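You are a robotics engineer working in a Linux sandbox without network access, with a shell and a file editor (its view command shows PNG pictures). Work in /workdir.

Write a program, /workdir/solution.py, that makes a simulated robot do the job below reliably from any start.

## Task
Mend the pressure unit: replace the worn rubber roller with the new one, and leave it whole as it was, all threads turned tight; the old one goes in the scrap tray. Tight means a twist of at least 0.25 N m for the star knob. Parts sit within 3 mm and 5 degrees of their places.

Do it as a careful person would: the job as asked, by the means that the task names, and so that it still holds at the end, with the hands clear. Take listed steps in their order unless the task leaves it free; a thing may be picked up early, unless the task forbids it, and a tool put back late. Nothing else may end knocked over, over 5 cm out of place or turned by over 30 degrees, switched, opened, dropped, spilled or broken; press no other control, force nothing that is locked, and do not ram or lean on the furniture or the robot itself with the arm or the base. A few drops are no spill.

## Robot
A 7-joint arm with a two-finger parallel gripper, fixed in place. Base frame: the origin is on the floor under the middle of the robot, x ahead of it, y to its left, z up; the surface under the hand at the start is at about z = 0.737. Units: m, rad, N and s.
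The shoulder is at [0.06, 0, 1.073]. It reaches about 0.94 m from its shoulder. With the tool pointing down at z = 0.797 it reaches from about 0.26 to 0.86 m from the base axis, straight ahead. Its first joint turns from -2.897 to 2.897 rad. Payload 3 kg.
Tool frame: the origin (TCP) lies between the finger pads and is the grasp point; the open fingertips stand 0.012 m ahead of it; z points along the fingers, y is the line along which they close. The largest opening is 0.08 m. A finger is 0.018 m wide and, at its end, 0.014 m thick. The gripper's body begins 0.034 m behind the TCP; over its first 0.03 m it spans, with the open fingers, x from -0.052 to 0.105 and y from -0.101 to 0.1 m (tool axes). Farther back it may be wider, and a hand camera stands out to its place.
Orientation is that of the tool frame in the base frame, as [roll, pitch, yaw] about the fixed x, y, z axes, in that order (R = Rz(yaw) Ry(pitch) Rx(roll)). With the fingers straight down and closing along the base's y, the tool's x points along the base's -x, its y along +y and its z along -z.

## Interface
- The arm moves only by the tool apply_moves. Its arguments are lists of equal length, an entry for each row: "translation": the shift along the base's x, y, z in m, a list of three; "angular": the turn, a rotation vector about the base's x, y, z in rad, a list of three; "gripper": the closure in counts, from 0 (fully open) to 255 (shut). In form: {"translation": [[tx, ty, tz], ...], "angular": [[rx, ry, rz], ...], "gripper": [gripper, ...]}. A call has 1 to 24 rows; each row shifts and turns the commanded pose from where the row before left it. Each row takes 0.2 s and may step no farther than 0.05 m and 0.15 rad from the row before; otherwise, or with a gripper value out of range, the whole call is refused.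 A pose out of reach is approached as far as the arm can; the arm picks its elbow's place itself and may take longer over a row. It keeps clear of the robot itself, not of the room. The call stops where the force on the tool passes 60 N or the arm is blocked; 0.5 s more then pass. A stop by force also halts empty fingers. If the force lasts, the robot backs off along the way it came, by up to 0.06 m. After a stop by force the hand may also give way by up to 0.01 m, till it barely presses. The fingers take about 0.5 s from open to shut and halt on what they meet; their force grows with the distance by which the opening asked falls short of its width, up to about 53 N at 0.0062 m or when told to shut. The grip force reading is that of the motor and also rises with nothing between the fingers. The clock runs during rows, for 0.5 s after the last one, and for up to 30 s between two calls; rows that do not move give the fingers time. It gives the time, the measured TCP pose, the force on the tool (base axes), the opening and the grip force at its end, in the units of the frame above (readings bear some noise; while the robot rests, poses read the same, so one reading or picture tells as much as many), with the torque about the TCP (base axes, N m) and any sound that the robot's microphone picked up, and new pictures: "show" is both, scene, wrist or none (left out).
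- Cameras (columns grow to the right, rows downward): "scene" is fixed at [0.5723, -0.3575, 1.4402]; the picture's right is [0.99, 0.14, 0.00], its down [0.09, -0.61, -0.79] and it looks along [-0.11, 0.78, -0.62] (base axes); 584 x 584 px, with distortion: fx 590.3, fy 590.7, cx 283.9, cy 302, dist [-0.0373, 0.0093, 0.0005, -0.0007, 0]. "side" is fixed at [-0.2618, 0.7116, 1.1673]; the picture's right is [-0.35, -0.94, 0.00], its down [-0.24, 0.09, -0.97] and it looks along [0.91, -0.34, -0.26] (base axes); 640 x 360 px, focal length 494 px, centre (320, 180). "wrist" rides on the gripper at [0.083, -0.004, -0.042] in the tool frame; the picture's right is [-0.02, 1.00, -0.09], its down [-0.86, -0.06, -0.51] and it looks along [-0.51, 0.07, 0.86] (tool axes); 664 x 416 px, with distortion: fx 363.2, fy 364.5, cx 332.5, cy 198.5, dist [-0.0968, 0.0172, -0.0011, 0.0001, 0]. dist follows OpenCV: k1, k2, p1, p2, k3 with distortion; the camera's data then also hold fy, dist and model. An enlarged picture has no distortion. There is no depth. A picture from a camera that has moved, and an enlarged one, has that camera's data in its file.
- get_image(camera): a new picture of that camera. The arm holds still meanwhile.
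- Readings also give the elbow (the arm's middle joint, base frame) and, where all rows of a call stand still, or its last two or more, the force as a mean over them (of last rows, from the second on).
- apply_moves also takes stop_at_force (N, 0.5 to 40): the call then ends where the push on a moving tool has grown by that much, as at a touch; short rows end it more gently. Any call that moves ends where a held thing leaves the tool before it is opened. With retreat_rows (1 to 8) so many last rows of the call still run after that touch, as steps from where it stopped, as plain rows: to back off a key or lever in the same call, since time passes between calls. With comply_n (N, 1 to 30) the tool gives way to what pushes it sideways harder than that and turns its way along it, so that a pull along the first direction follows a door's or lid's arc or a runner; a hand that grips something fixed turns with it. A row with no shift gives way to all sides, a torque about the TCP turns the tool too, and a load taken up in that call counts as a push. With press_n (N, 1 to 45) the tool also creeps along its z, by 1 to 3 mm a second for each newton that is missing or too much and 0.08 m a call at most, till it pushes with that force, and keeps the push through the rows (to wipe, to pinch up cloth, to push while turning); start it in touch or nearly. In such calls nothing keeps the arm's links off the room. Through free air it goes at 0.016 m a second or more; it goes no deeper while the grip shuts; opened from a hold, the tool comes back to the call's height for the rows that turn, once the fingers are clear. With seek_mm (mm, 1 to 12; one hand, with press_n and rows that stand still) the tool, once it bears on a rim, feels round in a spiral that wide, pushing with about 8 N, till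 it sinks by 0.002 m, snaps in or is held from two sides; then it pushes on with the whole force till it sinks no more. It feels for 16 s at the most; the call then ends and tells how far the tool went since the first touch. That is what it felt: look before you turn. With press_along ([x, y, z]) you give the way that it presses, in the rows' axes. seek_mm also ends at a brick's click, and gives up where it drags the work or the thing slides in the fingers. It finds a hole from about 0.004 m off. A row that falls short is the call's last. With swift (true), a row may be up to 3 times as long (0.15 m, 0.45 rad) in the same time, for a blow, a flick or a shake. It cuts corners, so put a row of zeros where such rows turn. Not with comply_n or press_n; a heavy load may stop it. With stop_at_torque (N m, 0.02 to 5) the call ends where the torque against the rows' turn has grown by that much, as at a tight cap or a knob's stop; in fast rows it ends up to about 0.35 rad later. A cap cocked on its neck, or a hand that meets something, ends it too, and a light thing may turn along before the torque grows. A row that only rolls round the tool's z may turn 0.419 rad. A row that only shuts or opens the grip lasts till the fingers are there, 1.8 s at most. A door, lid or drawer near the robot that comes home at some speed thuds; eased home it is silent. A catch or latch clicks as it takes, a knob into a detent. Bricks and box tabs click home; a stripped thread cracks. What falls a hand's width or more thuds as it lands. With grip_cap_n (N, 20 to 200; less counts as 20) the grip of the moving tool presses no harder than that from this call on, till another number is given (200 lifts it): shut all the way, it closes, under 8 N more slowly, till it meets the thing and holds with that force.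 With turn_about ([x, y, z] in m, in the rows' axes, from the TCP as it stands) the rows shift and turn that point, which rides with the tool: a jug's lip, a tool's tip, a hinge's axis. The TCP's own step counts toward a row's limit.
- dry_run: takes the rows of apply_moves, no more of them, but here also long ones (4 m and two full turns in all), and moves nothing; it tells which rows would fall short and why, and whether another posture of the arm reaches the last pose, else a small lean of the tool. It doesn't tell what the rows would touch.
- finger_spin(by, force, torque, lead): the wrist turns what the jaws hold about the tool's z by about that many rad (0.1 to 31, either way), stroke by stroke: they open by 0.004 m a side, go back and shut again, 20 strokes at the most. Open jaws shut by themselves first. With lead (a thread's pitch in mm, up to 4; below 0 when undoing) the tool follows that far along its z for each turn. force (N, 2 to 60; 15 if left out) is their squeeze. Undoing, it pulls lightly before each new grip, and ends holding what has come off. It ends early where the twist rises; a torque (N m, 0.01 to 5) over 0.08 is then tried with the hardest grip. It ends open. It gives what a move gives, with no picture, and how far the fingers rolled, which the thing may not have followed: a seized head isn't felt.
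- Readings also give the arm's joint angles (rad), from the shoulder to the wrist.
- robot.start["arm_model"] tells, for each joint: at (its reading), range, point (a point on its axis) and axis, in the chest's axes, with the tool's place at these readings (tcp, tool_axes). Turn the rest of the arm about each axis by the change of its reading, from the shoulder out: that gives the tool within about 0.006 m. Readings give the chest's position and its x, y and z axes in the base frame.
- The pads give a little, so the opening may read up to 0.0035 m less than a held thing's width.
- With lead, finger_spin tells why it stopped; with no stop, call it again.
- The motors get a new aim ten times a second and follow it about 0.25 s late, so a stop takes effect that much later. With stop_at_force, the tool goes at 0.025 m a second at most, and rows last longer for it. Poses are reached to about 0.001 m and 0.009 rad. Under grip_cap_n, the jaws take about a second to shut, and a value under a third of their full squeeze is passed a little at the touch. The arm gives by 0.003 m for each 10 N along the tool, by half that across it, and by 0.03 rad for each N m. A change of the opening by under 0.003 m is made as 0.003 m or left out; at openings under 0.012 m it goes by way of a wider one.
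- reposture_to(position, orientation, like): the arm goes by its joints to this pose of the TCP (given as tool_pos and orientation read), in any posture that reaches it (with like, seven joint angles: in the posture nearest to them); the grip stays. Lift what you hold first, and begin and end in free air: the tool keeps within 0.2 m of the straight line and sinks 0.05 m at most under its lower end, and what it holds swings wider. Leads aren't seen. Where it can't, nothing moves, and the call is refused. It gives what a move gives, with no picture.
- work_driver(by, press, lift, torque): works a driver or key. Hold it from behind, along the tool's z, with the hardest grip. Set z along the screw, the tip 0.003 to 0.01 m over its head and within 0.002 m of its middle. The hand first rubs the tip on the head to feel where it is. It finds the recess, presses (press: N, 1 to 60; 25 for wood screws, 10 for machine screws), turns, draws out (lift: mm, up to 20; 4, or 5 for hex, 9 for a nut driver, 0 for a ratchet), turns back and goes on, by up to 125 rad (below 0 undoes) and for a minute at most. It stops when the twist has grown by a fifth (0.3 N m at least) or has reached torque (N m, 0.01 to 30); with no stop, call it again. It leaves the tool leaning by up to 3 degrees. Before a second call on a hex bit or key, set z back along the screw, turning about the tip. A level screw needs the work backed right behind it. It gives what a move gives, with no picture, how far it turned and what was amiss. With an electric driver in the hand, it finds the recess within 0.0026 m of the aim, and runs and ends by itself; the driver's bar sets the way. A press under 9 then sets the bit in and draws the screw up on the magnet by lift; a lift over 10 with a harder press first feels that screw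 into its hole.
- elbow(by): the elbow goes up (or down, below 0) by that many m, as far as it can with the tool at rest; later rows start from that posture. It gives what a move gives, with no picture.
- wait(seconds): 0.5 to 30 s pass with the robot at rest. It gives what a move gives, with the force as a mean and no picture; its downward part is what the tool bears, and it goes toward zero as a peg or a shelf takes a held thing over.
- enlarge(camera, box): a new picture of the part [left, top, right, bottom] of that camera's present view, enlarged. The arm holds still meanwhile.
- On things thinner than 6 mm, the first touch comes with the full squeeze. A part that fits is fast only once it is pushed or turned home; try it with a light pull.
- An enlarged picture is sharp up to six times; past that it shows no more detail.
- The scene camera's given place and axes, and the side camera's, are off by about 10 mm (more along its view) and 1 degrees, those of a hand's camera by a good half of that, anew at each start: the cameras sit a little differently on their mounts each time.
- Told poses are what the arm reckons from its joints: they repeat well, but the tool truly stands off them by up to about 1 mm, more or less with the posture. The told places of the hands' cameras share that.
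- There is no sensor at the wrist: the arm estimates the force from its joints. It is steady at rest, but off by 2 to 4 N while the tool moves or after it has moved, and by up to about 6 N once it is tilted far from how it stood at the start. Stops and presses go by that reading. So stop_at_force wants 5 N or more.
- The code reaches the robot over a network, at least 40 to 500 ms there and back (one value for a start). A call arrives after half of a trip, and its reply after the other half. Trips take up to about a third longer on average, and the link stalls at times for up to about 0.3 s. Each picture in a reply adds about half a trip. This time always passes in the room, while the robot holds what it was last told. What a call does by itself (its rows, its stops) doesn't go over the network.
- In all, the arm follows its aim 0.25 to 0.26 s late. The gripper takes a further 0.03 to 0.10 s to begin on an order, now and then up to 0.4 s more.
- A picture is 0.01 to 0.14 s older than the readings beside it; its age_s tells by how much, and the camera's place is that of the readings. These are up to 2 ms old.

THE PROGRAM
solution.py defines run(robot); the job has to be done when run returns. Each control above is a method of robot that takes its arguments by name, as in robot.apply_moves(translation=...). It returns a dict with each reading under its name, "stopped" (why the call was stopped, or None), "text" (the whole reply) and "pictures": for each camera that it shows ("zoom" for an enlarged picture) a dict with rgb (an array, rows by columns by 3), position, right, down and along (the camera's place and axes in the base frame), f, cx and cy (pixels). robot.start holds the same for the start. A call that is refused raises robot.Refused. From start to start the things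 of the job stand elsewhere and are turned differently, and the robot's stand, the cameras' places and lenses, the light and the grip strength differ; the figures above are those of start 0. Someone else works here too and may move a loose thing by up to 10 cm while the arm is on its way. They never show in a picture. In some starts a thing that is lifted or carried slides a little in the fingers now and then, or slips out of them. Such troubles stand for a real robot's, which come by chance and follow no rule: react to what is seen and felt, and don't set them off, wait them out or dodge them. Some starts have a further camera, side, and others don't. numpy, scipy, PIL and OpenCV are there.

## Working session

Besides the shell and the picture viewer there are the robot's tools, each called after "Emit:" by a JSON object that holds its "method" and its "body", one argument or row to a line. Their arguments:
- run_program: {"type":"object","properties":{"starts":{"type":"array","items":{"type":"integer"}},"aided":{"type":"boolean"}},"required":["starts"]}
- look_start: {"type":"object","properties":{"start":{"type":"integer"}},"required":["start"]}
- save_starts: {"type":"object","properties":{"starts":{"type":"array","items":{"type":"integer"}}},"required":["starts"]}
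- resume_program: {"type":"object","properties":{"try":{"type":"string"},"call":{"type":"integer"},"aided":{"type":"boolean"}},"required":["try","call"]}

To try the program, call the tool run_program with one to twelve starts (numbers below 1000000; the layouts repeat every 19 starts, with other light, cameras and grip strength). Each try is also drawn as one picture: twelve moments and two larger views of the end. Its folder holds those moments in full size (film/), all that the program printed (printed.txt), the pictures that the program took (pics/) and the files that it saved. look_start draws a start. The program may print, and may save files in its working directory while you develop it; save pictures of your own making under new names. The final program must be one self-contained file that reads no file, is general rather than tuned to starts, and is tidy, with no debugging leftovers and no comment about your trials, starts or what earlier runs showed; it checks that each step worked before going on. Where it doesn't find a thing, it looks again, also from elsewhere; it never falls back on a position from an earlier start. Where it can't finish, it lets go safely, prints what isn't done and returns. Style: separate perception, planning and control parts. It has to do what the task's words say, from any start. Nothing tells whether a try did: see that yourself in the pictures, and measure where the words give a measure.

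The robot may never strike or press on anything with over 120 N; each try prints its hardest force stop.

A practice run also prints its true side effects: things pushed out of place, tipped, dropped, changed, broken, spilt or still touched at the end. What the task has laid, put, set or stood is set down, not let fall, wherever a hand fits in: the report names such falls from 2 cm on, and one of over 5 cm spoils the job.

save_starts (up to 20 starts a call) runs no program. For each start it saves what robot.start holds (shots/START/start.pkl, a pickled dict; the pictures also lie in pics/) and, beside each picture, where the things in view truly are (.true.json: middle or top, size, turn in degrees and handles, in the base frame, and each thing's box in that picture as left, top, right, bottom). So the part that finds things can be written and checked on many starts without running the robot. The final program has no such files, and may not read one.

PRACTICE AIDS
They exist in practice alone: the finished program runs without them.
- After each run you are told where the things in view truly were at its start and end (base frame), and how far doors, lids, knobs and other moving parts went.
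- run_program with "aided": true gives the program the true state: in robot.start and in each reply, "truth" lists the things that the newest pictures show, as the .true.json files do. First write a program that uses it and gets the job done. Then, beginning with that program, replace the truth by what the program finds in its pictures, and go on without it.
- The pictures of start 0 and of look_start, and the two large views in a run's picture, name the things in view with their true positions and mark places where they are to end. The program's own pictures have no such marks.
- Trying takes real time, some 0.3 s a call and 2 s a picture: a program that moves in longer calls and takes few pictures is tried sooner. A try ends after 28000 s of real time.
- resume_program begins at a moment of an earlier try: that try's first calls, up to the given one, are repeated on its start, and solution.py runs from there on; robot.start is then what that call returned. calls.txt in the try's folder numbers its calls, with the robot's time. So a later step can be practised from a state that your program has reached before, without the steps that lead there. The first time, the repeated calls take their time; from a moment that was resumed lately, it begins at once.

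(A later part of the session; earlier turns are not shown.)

```bash
cd /workdir && ls && ls src dev runs && cat src/a_head.py src/b_geom.py
```

```text
dev
pics
runs
shots
solution.py
src
start0
view
dev:
lib0.py
m1.py
m2.py
mont.py
tr.py

runs:
002_start0
003_start0
004_start0
005_start0
006_start0
007_start0
008_start0
009_start0

src:
a_head.py
b_geom.py
"""Mend the pressure unit: swap its worn rubber roller for the new one and build it up again.

The file has five parts: geometry, perception, planning, control and the job itself.
Things are found by fitting their outlines to the pictures of the wrist camera.
"""
from dataclasses import dataclass, replace

import cv2
import numpy as np
from scipy.spatial import ConvexHull
from scipy.spatial.transform import Rotation

MM = 0.001
X, Y, Z = np.eye(3)


class Trouble(Exception):
    """A step did not work out; it may be tried again after a new look."""


# ====================================================================== geometry

def spin(vector):
    return Rotation.from_rotvec(vector).as_matrix()


def spin_of(matrix):
    return Rotation.from_matrix(matrix).as_rotvec()


def norm(vector):
    return float(np.linalg.norm(vector))


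def unit(vectors):
    return vectors / np.maximum(np.linalg.norm(vectors, axis=-1, keepdims=True), 1e-12)


def wrap(angle, period=2 * np.pi):
    return (angle + period / 2) % period - period / 2


def heading(vector):
    return float(np.arctan2(vector[1], vector[0]))


def level(angle):
    return np.array([np.cos(angle), np.sin(angle), 0.0])


def at_height(point, z):
    return np.array([point[0], point[1], z])


@dataclass(frozen=True, eq=False)
class Pose:
    """A frame: its origin p and its axes, the columns of R."""
    p: np.ndarray
    R: np.ndarray

    def __matmul__(self, other):
        return Pose(self.p + self.R @ other.p, self.R @ other.R)

    def inverse(self):
        return Pose(-self.R.T @ self.p, self.R.T)

    def outward(self, points):
        return np.asarray(points) @ self.R.T + self.p

    def inward(self, points):
        return (np.asarray(points) - self.p) @ self.R

    def shifted(self, by):
        return Pose(self.p + by, self.R)

    def lifted_to(self, z):
        return Pose(at_height(self.p, z), self.R)

    def turned(self, vector, about=None):
        about = self.p if about is None else about
        turn = spin(vector)
        return Pose(about + turn @ (self.p - about), turn @ self.R)

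    @property
    def yaw(self):
        return heading(self.R[:, 0])


class Shape:
    """Edge samples (point, tangent, the normals of both faces) and convex blocks that fill the solid.

    A sharp edge shows whenever one of its faces does, a smooth one only as a silhouette.
    """

    def __init__(self, edges=np.zeros((0, 4, 3)), sharp=np.zeros(0, bool), blocks=()):
        self.edges, self.sharp, self.blocks = edges, sharp, list(blocks)
        self._planes = None

    def __add__(self, other):
        return Shape(np.concatenate([self.edges, other.edges]), np.concatenate([self.sharp, other.sharp]),
                     self.blocks + other.blocks)

    def placed(self, mm=(0, 0, 0), R=np.eye(3)):
        pose = Pose(np.array(mm) * MM, R)
        edges = self.edges @ R.T
        edges[:, 0] += pose.p
        return Shape(edges, self.sharp, [pose.outward(block) for block in self.blocks])

    @property
    def planes(self):
        if self._planes is None:
            self._planes = [np.unique(ConvexHull(block).equations.round(6), axis=0) for block in self.blocks]
        return self._planes

    @property
    def corners(self):
        return np.concatenate(self.blocks)


def loft(rings, heights, spacing=2.5, creases=True, blocks=None):
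    """The solid through counter-clockwise rings at rising heights, all in mm."""
    v = np.array([np.c_[ring, np.full(len(ring), z)] for ring, z in zip(rings, heights)], float) * MM
    ahead = np.roll(v, -1, axis=1)
    sides = unit(np.cross(ahead[:-1] - v[:-1], v[1:] - v[:-1]))
    caps = np.tile(Z, (1, v.shape[1], 1))
    faces = np.concatenate([-caps, sides, caps])
    around = np.stack([v, ahead, faces[:-1], faces[1:]], 2).reshape(-1, 4, 3)
    upward = np.stack([v[:-1], v[1:], sides, np.roll(sides, 1, axis=1)], 2).reshape(-1, 4, 3)
    edges = []
    for a, b, n1, n2 in np.concatenate([around, upward]):
        count = max(1, round(norm(b - a) / (spacing * MM)))
        edges += [(a + (b - a) * (k + 0.5) / count, unit(b - a), n1, n2) for k in range(count)]
    edges = np.array(edges)
    sharp = creases & (np.sum(edges[:, 2] * edges[:, 3], 1) < 0.5)
    groups = [slice(None, None, 2 if v.shape[1] > 20 else 1)] if blocks is None else blocks
    return Shape(edges, sharp, [v[:, group].reshape(-1, 3) for group in groups])


def circle(radius, count=48):
    angles = np.arange(count) * 2 * np.pi / count
    return np.c_[radius * np.cos(angles), radius * np.sin(angles)]


def rectangle(length, width):
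    return np.array([[-1, -1], [1, -1], [1, 1], [-1, 1]]) * [length / 2, width / 2]


def box(length, width, low, high, spacing=2.5):
    return loft([rectangle(length, width)] * 2, [low, high], spacing)


def cylinder(radius, low, high, chamfer=0.0, count=48):
    if not chamfer:
        return loft([circle(radius, count)] * 2, [low, high])
    radii = [radius - chamfer, radius, radius, radius - chamfer]
    return loft([circle(r, count) for r in radii], [low, low + chamfer, high - chamfer, high])


def ring_mark(radius, z, facing, count=20):
    """A circle drawn on a flat face, such as the rim of a hole."""
    ring = np.c_[circle(radius, count), np.zeros(count)]
    normals = np.tile(facing * Z, (count, 1))
    return Shape(np.stack([(ring + z * Z) * MM, unit(np.cross(Z, ring)), normals, normals], 1), np.ones(count, bool))


def bore(radius, low, high, x=0.0, count=20):
    return (ring_mark(radius, low, -1, count) + ring_mark(radius, high, 1, count)).placed((x, 0, 0))


def block(x, y, z):
    """A box between these limits (mm) that only takes up room and shows no edges."""
    return Shape(blocks=[np.array([[a, b, c] for a in x for b in y for c in z]) * MM])


@dataclass(frozen=True, eq=False)
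class Body:
    """A shape at a pose and scale."""
    shape: Shape
    pose: Pose
    scale: float = 1.0

    def at(self, pose):
        return replace(self, pose=pose)

    @property
    def corners(self):
        return self.pose.outward(self.shape.corners * self.scale)

    @property
    def top(self):
        return float(self.corners[:, 2].max())

    @property
    def foot(self):
        return float(self.corners[:, 2].min())

    def outline(self, eye):
        """Points and tangents of the edges that face the eye, and which of them are silhouette."""
        edges = self.shape.edges
        sight = self.pose.inward(eye) / self.scale - edges[:, 0]
        first, second = np.sum(sight * edges[:, 2], 1) > 0, np.sum(sight * edges[:, 3], 1) > 0
        shown = (first != second) | (first & self.shape.sharp)
        return (self.pose.outward(edges[shown, 0] * self.scale), edges[shown, 1] @ self.pose.R.T,
                (first != second)[shown])

    def hides(self, points, eye):
        """Which points lie behind or inside this body, seen from the eye."""
        start = self.pose.inward(points) / self.scale
        ray = self.pose.inward(eye) / self.scale - start
        hidden = np.zeros(len(points), bool)
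        for planes in self.shape.planes:
            out = start @ planes[:, :3].T + planes[:, 3] + 0.1 * MM
            rate = ray @ planes[:, :3].T
            cut = -out / np.where(np.abs(rate) < 1e-12, 1e-12, rate)
            enter = np.where(rate <= -1e-12, cut, 0).max(1).clip(0)
            leave = np.where(rate > -1e-12, cut, 1).min(1).clip(max=1)
            hidden |= enter < leave
        return hidden

    def distance(self, points):
        """About how far each point is from this body; below zero inside it."""
        local = self.pose.inward(points) / self.scale
        return self.scale * np.min([(local @ p[:, :3].T + p[:, 3]).max(1) for p in self.shape.planes], axis=0)
```

```bash
cd /workdir && cat dev/m1.py dev/m2.py dev/tr.py dev/mont.py dev/lib0.py
```

```text
exec(open('/workdir/src/a_head.py').read()+open('/workdir/src/b_geom.py').read())
import pickle
from PIL import Image
np.set_printoptions(precision=2,suppress=True,linewidth=200)
class View:
    def __init__(s,pic,mount,blockers=()):
        s.rgb=pic['rgb']; s.mount=mount
        R=np.c_[pic['right'],pic['down'],pic['along']]
        s.told=Pose(np.array(pic['position'],float),Rotation.from_matrix(R).as_matrix())
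        s.f=np.array([pic['f'],pic.get('fy',pic['f'])]); s.c=np.array([pic['cx'],pic['cy']])+OFF
        s.dist=np.array(pic.get('dist',np.zeros(5)),float)
        log=np.log(cv2.GaussianBlur(s.rgb.astype(np.float32),(0,0),0.7)+25)
        m=log.mean(2,keepdims=True)
        s.tone=m+2.0*(log-m)
        s.blockers=list(blockers)
    @property
    def pose(s): return s.told@s.mount[0]
    def project(s,P,pose=None):
        q=(pose or s.pose).inward(P); z=np.maximum(q[...,2],1e-3)
        x,y=(q[...,0]/z).clip(-1.6,1.6),(q[...,1]/z).clip(-1.6,1.6)
        k1,k2,p1,p2,k3=s.dist; r=x*x+y*y; g=1+r*(k1+r*(k2+r*k3))
        return np.stack([x*g+2*p1*x*y+p2*(r+2*x*x),y*g+p1*(r+2*y*y)+2*p2*x*y],-1)*s.f+s.c
    def inside(s,px,m=3):
        h,w=s.rgb.shape[:2]
        return (px[...,0]>m)&(px[...,1]>m)&(px[...,0]<w-1-m)&(px[...,1]<h-1-m)
    def outline(s,b,others):
        eye=s.pose.p
        P,T,sil=b.outline(eye); px=s.project(P); k=s.inside(px)
        P,T,px=P[k],T[k],px[k]
        k=np.ones(len(P),bool)
        for o in [b]+others+s.blockers: k&=~o.hides(P,eye)
        P,T,px=P[k],T[k],px[k]
        t=unit(s.project(P+T*1e-4)-px)
        return P,px,np.c_[-t[:,1],t[:,0]]
    def profile(s,px,n,reach):
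        steps=np.arange(-reach-1.5,reach+1.6,0.5)
        t=np.c_[n[:,1],-n[:,0]]
        acc=0
        for a in(-1,0,1):
            g=(px[:,None]+steps[None,:,None]*n[:,None]+a*t[:,None]).astype(np.float32)
            acc=acc+cv2.remap(s.tone,g[...,0],g[...,1],cv2.INTER_CUBIC,borderMode=cv2.BORDER_REPLICATE)/3
        return steps[1:-1],np.linalg.norm(acc[:,2:]-acc[:,:-2],axis=2)
    def find(s,px,n,reach):
        st,g=s.profile(px,n,reach)
        a,b,c=g[:,:-2],g[:,1:-1],g[:,2:]; st=st[1:-1]
        sc=np.where((b>=a)&(b>c),np.minimum(b,0.15)+0.1*b,0)*np.exp(-0.5*(st/(0.7*reach))**2)
        j=sc.argmax(1); i=np.arange(len(j))
        a,b,c=a[i,j],b[i,j],c[i,j]
        off=st[j]+0.25*(c-a)/np.maximum(2*b-a-c,1e-6)
        return off,np.where(sc[i,j]>0,np.clip((b-0.015)/0.06,0,1),0)
OFF=0.
def tw(b,d):
    return Body(b.shape,b.pose.turned(d[3:6]).shifted(d[:3]),b.scale*(1+d[6]))
def fit(bodies,free,views,others=(),cal=False,reaches=(12,8,5,3,2,2),verbose=True):
    bodies=list(bodies)
    idx=np.cumsum([0]+[len(f) for f in free]); N=idx[-1]+6*cal
    for reach in reaches:
        J=[];r=[];w=[];vi=[]
        for k,v in enumerate(views):
            for i,b in enumerate(bodies):
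                P,px,n=v.outline(b,[o for o in bodies if o is not b]+list(others))
                if not len(P): continue
                off,wt=v.find(px,n,reach)
                G=np.stack([np.sum((v.project(P+1e-5*a)-px)*n,1)/1e-5 for a in np.eye(3)],1)
                arm=P-b.pose.p
                j=np.zeros((len(P),N))
                j[:,idx[i]:idx[i+1]]=np.c_[G,np.cross(arm,G),np.sum(arm*G,1)][:,free[i]]
                if cal:
                    c=v.pose; j[:,-6:]=-np.c_[G@c.R,np.cross(P-c.p,G)@c.R]
                J.append(j);r.append(off);w.append(wt);vi.append(np.full(len(P),k))
        J,r,w,vi=map(np.concatenate,(J,r,w,vi)); d=np.zeros(N)
        for it in range(8):
            e=r-J@d; sg=max(0.35,reach*0.5*0.7**it)
            W=w/(1+(e/sg)**2)**2
            d=np.linalg.solve(J.T@(J*W[:,None])+np.eye(N)*10,J.T@(W*r))
        for i,b in enumerate(bodies):
            x=np.zeros(7);x[free[i]]=d[idx[i]:idx[i+1]]; bodies[i]=tw(b,x)
        if cal: views[0].mount[0]=views[0].mount[0]@Pose(d[-6:-3],spin(d[-3:]))
    e=r-J@d
    if verbose: print('   med',np.array([np.median(np.abs(e[(vi==k)&(w>0.5)])) for k in np.unique(vi)]),'inl',np.array([np.mean((np.abs(e[vi==k])<1)*w[vi==k]) for k in np.unique(vi)]))
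    return bodies
def draw(v,bodies,k=2):
    im=cv2.resize(v.rgb,None,fx=k,fy=k,interpolation=cv2.INTER_CUBIC)
    for b in bodies:
        P,px,n=v.outline(b,[o for o in bodies if o is not b])
        for p in px:
            q=np.round((p+0.5)*k-0.5).astype(int); cv2.circle(im,tuple(q.tolist()),1,(255,0,255),-1)
    return im
def load(f,mount):
    p=pickle.load(open('/workdir/runs/'+f+'.pkl','rb'))
    tool=Pose(np.array(p['tool_pos']),Rotation.from_euler('xyz',p['orientation']).as_matrix())
    v=View(p,mount); v.tool=tool
    return v
def guard_shape(L=232,Wd=47,H=18,t=3):
    h=Wd/2
    sec=np.array([[-h,-9],[-h+t,-9],[-h+t,9-t],[h-t,9-t],[h-t,-9],[h,-9],[h,9],[-h,9]])
    s=loft([sec]*2,[-L/2,L/2],3,blocks=[[0,1,2,7],[2,3,6,7],[3,4,5,6]]).placed(R=np.c_[Y,Z,X])
    return s
def grid(ims,cols,out):
    h=max(i.shape[0] for i in ims); w=max(i.shape[1] for i in ims)
    W=np.zeros((h*((len(ims)+cols-1)//cols),w*cols,3),np.uint8)
    for j,i in enumerate(ims): W[h*(j//cols):h*(j//cols)+i.shape[0],w*(j%cols):w*(j%cols)+i.shape[1]]=i
    Image.fromarray(W).save(out)
if __name__=='__main__':
  for OFF in(0,-0.5):
    mount=[Pose(np.zeros(3),np.eye(3))]
    V=[load('004_start0/s0_'+k,mount) for k in['0','1','2','t0','t1']]+[load('002_start0/'+k,mount) for k in['w1','w3','w4','w5','w5z']]
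    s=0.933;R=spin(Z*np.radians(-49.2))
    g=Body(guard_shape(),Pose(np.array([0.5097,0.449,0.810]),R),s)
    b=Body(box(240,100,0,16,4),Pose(np.array([0.5097,0.449,0.7372]),R),s)
    g,=fit([g],[[0,1,2,5,6]],V,cal=True,reaches=(25,20,12,8,5,3,2,2))
    print(mount[0].p*1000,spin_of(mount[0].R)*1000,g.pose.p*1000,np.degrees(g.pose.yaw),g.scale)
    b,=fit([b],[[0,1,2,5,6]],V,[g]);print(b.pose.p*1000,np.degrees(b.pose.yaw),b.scale)
    for v in V:
        h,=fit([g],[[0,1,2,5]],[v],reaches=(3,2,2),verbose=False); print((h.pose.p-g.pose.p)*1000,round(1000*(h.pose.yaw-g.pose.yaw),1),v.tool.inward(v.pose.p)*1000)
  grid([draw(v,[g,b],1) for v in V],3,'/workdir/view/a.png')
import m1
from m1 import *
mount=[Pose(np.array([-2.02,0.44,-5.81])*MM,spin(np.array([2.67,4.51,6.09])*MM))]
for off in (0,-0.5):
  m1.OFF=off
  for a,b in(('002_start0/w5','002_start0/w5z'),('002_start0/w2','002_start0/w2z3'),('002_start0/w2','002_start0/w2z4')):
    A,B=load(a,mount),load(b,mount)
    h,w=B.rgb.shape[:2]; uv=np.stack(np.meshgrid(np.arange(w),np.arange(h)),-1)
    P=B.pose.outward(np.concatenate([(uv-B.c)/B.f,np.ones((h,w,1))],-1)); px=A.project(P).astype(np.float32)
    W=cv2.remap(A.rgb,px[...,0],px[...,1],cv2.INTER_CUBIC)
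    M=np.eye(2,3,dtype=np.float32)
    c,M=cv2.findTransformECC(W.mean(2).astype(np.float32),B.rgb.mean(2).astype(np.float32),M,cv2.MOTION_TRANSLATION)
    print(off,b,M[:,2],B.f/A.f)
m1.OFF=-0.5
def knob_shape(p):
    n=72;a=np.arange(n)*2*np.pi/n
    star=(p['kr']+p['ka']*np.cos(6*a)+p['kb']*np.cos(12*a))[:,None]*circle(1,n)
    bl=[[(c+d)%n for c in(12*k,12*k+36) for d in(-2,0,2)] for k in range(3)]+[slice(6,None,12)]
    return loft([star*p['kc0'],star,star,star*p['kc']],[p['kz0'],p['kz1'],p['kz2'],p['kz3']],creases=False,blocks=bl)+cylinder(p['kh'],0,p['kz0'],count=32)
P=dict(gL=232,gW=47,gH=18,bL=240,bW=100,bH=16,bc=1,px=98,pr=10,pz=72,sr=4,sz=100,ar=5,az=82,a0=-52,a1=8,a2=56,rr=18,rz=71,
       brL=226,brW=36,h1=4.5,h2=6,gh=5,cr=14,ch=6,wr=27,wh=10,kr=17.5,ka=1.5,kb=0,kc0=0.9,kc=0.85,kz0=14,kz1=16,kz2=26,kz3=29,kh=9,
       mx=-2.02,my=0.44,mz=-5.81,ma=2.67,mb=4.51,mc=6.09,T=737.0)
s=0.933
poses=dict(U0=(510,449,-49.4),U1=(510.2,449.3,-49.2),U2=(510.4,449.3,-49.2),U3=(510.1,449.3,-49.2),U4=(510.8,449.7,-49.2),U5=(510.3,449.3,-49),G0=(509.9,449,-49.4),G1=(510,449.2,-49.2),G2=(263,566,-49),B1=(510,449.2,-49.2),B2=(324,618,-49),C=(429,380,0),N=(662,282,0),K1=(369,443,-3),K2=(486,310,-80),K3=(450.4,518.4,87),K4=(569.4,379.6,-106))
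for k,v in poses.items():
    P[k+'x'],P[k+'y'],P[k+'a']=v
P['K3z']=88;P['K4z']=88
import functools
class Track(dict):
    def __getitem__(s,k): s.used.add(k); return dict.__getitem__(s,k)
cache={}
def cached(f,p):
    if f not in cache:
        t=Track(p);t.used=set();r=f(t);cache[f]=(sorted(t.used),{})
    ks,c=cache[f]; key=tuple(p[k] for k in ks)
    if key not in c: c[key]=f(p)
    return c[key]
def base(p):
    L,W,H,c=p['bL'],p['bW'],p['bH'],p['bc']
    sh=loft([rectangle(L-2*c,W-2*c),rectangle(L,W),rectangle(L,W),rectangle(L-2*c,W-2*c)],[0,c,H-c,H],4)
    for x in(-p['px'],p['px']): sh=sh+(cylinder(p['pr'],16,p['pz'],0.8,32)+cylinder(p['sr'],p['pz'],p['sz'],p['sc'],20)).placed((x,0,0))
    for x in(p['a0'],p['a1'],p['a2']): sh=sh+cylinder(p['ar'],19,p['az'],p['ac'],20).placed((x,0,0))
    for x in(p['a1'],p['a2']): sh=sh+cylinder(p['rr'],19,p['rz'],1.0).placed((x,0,0))
    return sh
def guard(p): return guard_shape(p['gL'],p['gW'])+bore(p['gh'],6,9,p['px'])+bore(p['gh'],6,9,-p['px'])
def bridge(p):
    sh=box(p['brL'],p['brW'],-6,6,3)
    for x in(-p['px'],p['px']): sh=sh+bore(p['h1'],-6,6,x)
    for x in(p['a0'],p['a1'],p['a2']): sh=sh+bore(p['h2'],-6,6,x)
    return sh
def collar(p): return cylinder(p['cr'],-7,7,1.0)+bore(p['ch'],-7,7)
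def roller(p): return cylinder(p['wr'],-19,19,p['wc'])+bore(p['wh'],-19,19)
P.update(wc=1.0,gL=230.8,bL=238,ar=5.8,az=81,sr=3.7,h1=3.9,gh=4.2,ch=7,wh=11,kc0=1,kc=0.8,kz0=15.9,kz1=16.1,kh=9.8,ka=1.4,sc=1.2,ac=1.2)
def scene(p,state):
    def B(f,k,z,dx=0):
        R=spin(Z*np.radians(p[k+'a']))
        return Body(cached(f,p),Pose(np.array([p[k+'x'],p[k+'y'],p['T']+z*s])*MM+R[:,0]*dx*s*MM,R),s)
    N=B(roller,'N',19)
    if state==0: return [B(base,'U0',0),B(guard,'G0',78),B(bridge,'G0',78),B(knob_shape,'K3',p['K3z']),B(knob_shape,'K4',p['K4z']),N,B(roller,'U0',38,p['a0'])]
    L=[B(base,f'U{state}',0),N,B(knob_shape,'K1',0),B(knob_shape,'K2',0)]
    L+=[B(guard,'G1',78) if state<2 else B(guard,'G2',9),B(bridge,'B1',78) if state<3 else B(bridge,'B2',6),B(collar,f'U{state}',64,p['a0']) if state<4 else B(collar,'C',7)]
    if state<5: L+=[B(roller,f'U{state}',38,p['a0'])]
    return L
V=[(0,load('004_start0/s0_'+k,mount)) for k in['0','1','2','t0','t1']]+[(0,load('002_start0/'+k,mount)) for k in['w1','w3','w4','w5','w5z']]
V+=[(1,load(f'004_start0/s1_{k}',mount)) for k in range(3)]
V+=[(min(j,5),load(f'005_start0/s{j}_{k}',mount)) for j in range(2,9) for k in range(3)]+[(5,load('005_start0/lowz',mount))]
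fing=block((-12,12),(38,70),(-40,13))+block((-12,12),(-70,-38),(-40,13))
for st,v in V: v.blockers=[Body(fing,v.tool)]
def M(p): return Pose(np.array([p['mx'],p['my'],p['mz']])*MM,spin(np.array([p['ma'],p['mb'],p['mc']])*MM))
keys=[k for k in P if k not in('gH',)]
for reach in(6,4,3,2,2):
    mount[0]=M(P); J=[];r=[];w=[]
    S={st:scene(P,st) for st in range(6)}
    D={(st,k):scene({**P,k:P[k]+1e-3},st) for st in range(6) for k in keys}
    for st,v in V:
        eye=v.pose.p
        for i,b in enumerate(S[st]):
            Pw,px,n=v.outline(b,[o for o in S[st] if o is not b])
            if not len(Pw): continue
            allp=b.pose.outward(b.shape.edges[:,0]*s)
            from scipy.spatial import cKDTree
            ix=cKDTree(allp).query(Pw)[1]
            off,wt=v.find(px,n,reach); j=np.zeros((len(Pw),len(keys)))
            for c,k in enumerate(keys):
                d=D[st,k][i]
                if k[0]=='m': q=v.project(Pw,v.told@M({**P,k:P[k]+1e-3}))
                elif len(d.shape.edges)!=len(allp) or (d.shape is b.shape and np.array_equal(d.pose.p,b.pose.p) and np.array_equal(d.pose.R,b.pose.R)): continue
                else: q=v.project(d.pose.outward(d.shape.edges[ix,0]*s))
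                j[:,c]=np.sum((q-px)*n,1)/1e-3
            J.append(j);r.append(off);w.append(wt)
    J,r,w=map(np.concatenate,(J,r,w)); d=np.zeros(len(keys))
    for it in range(8):
        e=r-J@d; sg=max(0.5,reach*0.5*0.7**it); W=w/(1+(e/sg)**2)**2
        d=np.linalg.solve(J.T@(J*W[:,None])+np.diag([100 if k[:2]=='kc' else 1 for k in keys]),J.T@(W*r))
    for k,x in zip(keys,d): P[k]+=x
    print(reach,np.median(np.abs(e[w>0.5])))
print({k:round(float(x),2) for k,x in P.items()})
mount[0]=M(P)
for st,v in V[:25]+V[31:]:
    S=scene(P,st); h,=fit([S[0]],[[0,1,5]],[v],S[1:],reaches=(3,2,2),verbose=False); print(st,(h.pose.p-S[0].pose.p)*1000,round(1000*(h.pose.yaw-S[0].pose.yaw),1),end=' | ')
grid([draw(V[i][1],scene(P,V[i][0]),1.5) for i in(3,9,23,26,29,34)],2,'/workdir/view/a.png')
import json,glob,sys
def truth(i):
    T={}
    for f in sorted(glob.glob(f'/workdir/shots/{i}/pics/*.true.json')):
        for t in json.load(open(f))['things']:
            k=(t['name'],tuple(t.get('centre',t.get('top'))))
            T[k]=t
    return list(T.values())
if __name__=='__main__':
    for i in map(int,sys.argv[1:]):
        print('--',i)
        for t in sorted(truth(i),key=lambda t:t['name']):
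            print('  ',t['name'],t.get('centre',t.get('top')),t['size'],t['yaw'],t.get('tilt'),t.get('foot_top_z'))
import sys
from PIL import Image, ImageDraw
def mont(files,out,cols=3,scale=1.0):
    ims=[Image.open(f).convert('RGB') for f in files]
    ims=[i.resize((int(i.width*scale),int(i.height*scale)),Image.LANCZOS) for i in ims]
    w=max(i.width for i in ims);h=max(i.height for i in ims)
    W=Image.new('RGB',(w*cols,h*((len(ims)+cols-1)//cols)))
    d=ImageDraw.Draw(W)
    for j,im in enumerate(ims):
        W.paste(im,(w*(j%cols),h*(j//cols))); d.text((w*(j%cols)+3,h*(j//cols)+3),'/'.join(files[j].replace('/pics','').split('/')[-2:]),fill=(255,0,255))
    W.save(out)
if __name__=='__main__': mont(sys.argv[4:],sys.argv[1],int(sys.argv[2]),float(sys.argv[3]))
import numpy as np, pickle, time
from scipy.spatial.transform import Rotation as Rot
from PIL import Image

def down(yaw):
    """tool x along heading yaw, z down"""
    c,s=np.cos(yaw),np.sin(yaw)
    return np.array([[c,s,0],[s,-c,0],[0,0,-1.]])
class Arm:
    def __init__(s,robot,g=0):
        s.r=robot; s.last=robot.start; s.g=g; s.sync()
    def sync(s):
        s.p=np.array(s.last['tool_pos']); s.R=Rot.from_euler('xyz',s.last['orientation']).as_matrix()
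    def rep(s,tag=''):
        l=s.last
        print(tag,'t',l['clock'],'p',l['tool_pos'],'o',l['orientation'],'F',l['ft_force'],'T',l['wrist_torque'],'w',l['gripper_width'],'gf',l['grasp_force'],'q',l['joint angles'],'stop',l['stopped'])
    def go(s,p=None,R=None,g=None,step=0.04,astep=0.14,hold=0,**kw):
        p=s.p if p is None else np.array(p,float); R=s.R if R is None else R
        if g is not None: s.g=g
        d=p-s.p; rv=Rot.from_matrix(R@s.R.T).as_rotvec()
        n=max(1,int(np.ceil(max(np.linalg.norm(d)/step,np.linalg.norm(rv)/astep))))
        T=[(d/n).tolist()]*n+[[0,0,0]]*hold; A=[(rv/n).tolist()]*n+[[0,0,0]]*hold
        for k in range(0,len(T),24):
            s.last=s.r.apply_moves(translation=T[k:k+24],angular=A[k:k+24],gripper=[s.g]*len(T[k:k+24]),**kw)
            if s.last['stopped']: s.sync(); return s.last
        s.p=p; s.R=R
        return s.last
    def pic(s,name,cam='wrist',box=None):
        if box is None: r=s.r.get_image(camera=cam); p=r['pictures'][cam]
        else: r=s.r.enlarge(camera=cam,box=box); p=r['pictures']['zoom']
        Image.fromarray(p['rgb']).save(name+'.png')
        p=dict(p); p['tool_pos']=s.last['tool_pos']; p['orientation']=s.last['orientation']; p['truth']=r.get('truth')
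        pickle.dump(p,open(name+'.pkl','wb'))
        return r
def things(r,name): return [t for t in r['truth'] if t['name']==name]
```

```bash
cd /workdir && python dev/mont.py view/a.png 5 0.66 $(for i in 0 1 2 3 4 5 6 7 8 9 10 11 12 13 14 15 16 17 18 19; do echo shots/$i/pics/000_scene.png; done) && python dev/tr.py 0 9 && cat solution.py | head -120; ls shots/0/pics
```

```text
-- 0
   bridge plate [0.51, 0.449, 0.81] [0.211, 0.034, 0.011] -49.0 0 [0.804, 0.816]
   finger guard [0.51, 0.449, 0.81] [0.216, 0.044, 0.017] -49.0 0 [0.802, 0.818]
   new roller [0.662, 0.282, 0.755] [0.05, 0.05, 0.035] 33.0 0 [0.737, 0.773]
   scrap [0.758, 0.214, 0.741] [0.13, 0.109] -55.0 None None
   star knob [0.45, 0.518, 0.832] [0.035, 0.035, 0.027] 87.0 0 [0.819, 0.846]
   star knob [0.569, 0.38, 0.833] [0.035, 0.035, 0.027] -106.0 0 [0.819, 0.846]
   steel roller [0.515, 0.443, 0.779] [0.034, 0.034, 0.048] -49.0 0 [0.755, 0.804]
   steel roller [0.544, 0.409, 0.779] [0.034, 0.034, 0.048] -49.0 0 [0.755, 0.804]
   worn rubber roller [0.478, 0.486, 0.773] [0.05, 0.05, 0.035] -49.0 0 [0.755, 0.79]
-- 9
   bridge plate [0.602, 0.442, 0.819] [0.221, 0.035, 0.012] -45.0 0 [0.813, 0.824]
   finger guard [0.602, 0.442, 0.819] [0.227, 0.046, 0.018] -45.0 0 [0.81, 0.827]
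   new roller [0.76, 0.377, 0.761] [0.053, 0.053, 0.037] 130.0 0 [0.742, 0.779]
   roller base [0.602, 0.442, 0.791] [0.235, 0.098, 0.098] -45.0 0 [0.742, 0.84]
   scrap [0.85, 0.269, 0.746] [0.125, 0.103] 130.0 None None
   star knob [0.534, 0.51, 0.842] [0.037, 0.037, 0.028] 109.0 0 [0.828, 0.856]
   star knob [0.67, 0.375, 0.842] [0.037, 0.037, 0.028] -45.0 0 [0.827, 0.856]
   steel roller [0.608, 0.437, 0.786] [0.035, 0.035, 0.051] -45.0 0 [0.761, 0.812]
   steel roller [0.641, 0.404, 0.786] [0.035, 0.035, 0.051] -45.0 0 [0.761, 0.812]
   worn rubber roller [0.566, 0.478, 0.779] [0.053, 0.053, 0.037] -45.0 0 [0.761, 0.798]
import numpy as np, pickle, time
from scipy.spatial.transform import Rotation as Rot
from PIL import Image

def down(yaw):
    """tool x along heading yaw, z down"""
    c,s=np.cos(yaw),np.sin(yaw)
    return np.array([[c,s,0],[s,-c,0],[0,0,-1.]])
class Arm:
    def __init__(s,robot,g=0):
        s.r=robot; s.last=robot.start; s.g=g; s.sync()
    def sync(s):
        s.p=np.array(s.last['tool_pos']); s.R=Rot.from_euler('xyz',s.last['orientation']).as_matrix()
    def rep(s,tag=''):
        l=s.last
        print(tag,'t',l['clock'],'p',l['tool_pos'],'o',l['orientation'],'F',l['ft_force'],'T',l['wrist_torque'],'w',l['gripper_width'],'gf',l['grasp_force'],'q',l['joint angles'],'stop',l['stopped'])
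    def go(s,p=None,R=None,g=None,step=0.04,astep=0.14,hold=0,**kw):
        p=s.p if p is None else np.array(p,float); R=s.R if R is None else R
        if g is not None: s.g=g
        d=p-s.p; rv=Rot.from_matrix(R@s.R.T).as_rotvec()
        n=max(1,int(np.ceil(max(np.linalg.norm(d)/step,np.linalg.norm(rv)/astep))))
        T=[(d/n).tolist()]*n+[[0,0,0]]*hold; A=[(rv/n).tolist()]*n+[[0,0,0]]*hold
        for k in range(0,len(T),24):
            s.last=s.r.apply_moves(translation=T[k:k+24],angular=A[k:k+24],gripper=[s.g]*len(T[k:k+24]),**kw)
            if s.last['stopped']: s.sync(); return s.last
        s.p=p; s.R=R
        return s.last
    def pic(s,name,cam='wrist',box=None):
        if box is None: r=s.r.get_image(camera=cam); p=r['pictures'][cam]
        else: r=s.r.enlarge(camera=cam,box=box); p=r['pictures']['zoom']
        Image.fromarray(p['rgb']).save(name+'.png')
        p=dict(p); p['tool_pos']=s.last['tool_pos']; p['orientation']=s.last['orientation']; p['truth']=r.get('truth')
        pickle.dump(p,open(name+'.pkl','wb'))
        return r
def things(r,name): return [t for t in r['truth'] if t['name']==name]
def cnt(w): return int(round(255*(1-w/0.08)))
def run(robot):
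    a=Arm(robot,255); Z=np.array([0,0,1.])
    def rep(tag):
        l=a.last; k=[t for t in l['truth'] if t['name']=='star knob' and t['centre'][1]>0.4]
        print(tag,l['tool_pos'],round(np.degrees(l['orientation'][2])),l['ft_force'],l['wrist_torque'][2],l['gripper_width'],l['joint angles'][6],(l['stopped'] or '')[11:30],[(t['centre'],t['yaw'],t['tilt']) for t in k],[x for x in l['text'].split('\n') if 'sound' in x or 'heard' in x])
    robot.get_image(camera='scene')
    def turn(deg,dz,n,q=False,**kw):
        a.last=robot.apply_moves(translation=[[0,0,dz/n]]*n,angular=[[0,0,np.radians(deg)/n]]*n,gripper=[a.g]*n,**kw); a.sync()
        if not q: rep(f'turn {deg}')
    def to(p):
        a.sync(); a.go(p); 
    rep('start')
    a.go(a.p+0.03*Z); turn(200,0,12)
    a.pic('kn'); a.pic('knz','wrist',[230,200,430,416])
    for k,(dx,dy) in enumerate([(0,0),(1,0),(0,1),(0,-1),(-1,0)]):
        to([0.4503+dx*1e-3,0.5172+dy*1e-3,0.858]); rep('over')
        a.go(a.p-0.014*Z,step=0.002,stop_at_force=12); rep(' push')
        a.go(hold=8,press_n=8); a.sync(); rep(' press')
        if k<4: a.go(a.p+0.012*Z,step=0.003,stop_at_force=10); rep(' up')
    for d in(20,20,-40,-40,-40,-40): turn(d,0,4,press_n=6,stop_at_torque=0.6)
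    p=a.p.copy(); a.go(p+0.004*Z,step=0.001,stop_at_force=6); rep('pull'); to(p)
    for d in(40,40,40,40): turn(d,0,4,press_n=6,stop_at_torque=0.6)
    p=a.p.copy(); a.go(p+0.004*Z,step=0.001,stop_at_force=6); rep('pull')
000_scene.json
000_scene.png
000_scene.true.json
000_side.json
000_side.png
000_side.true.json
000_wrist.json
000_wrist.png
000_wrist.true.json
```

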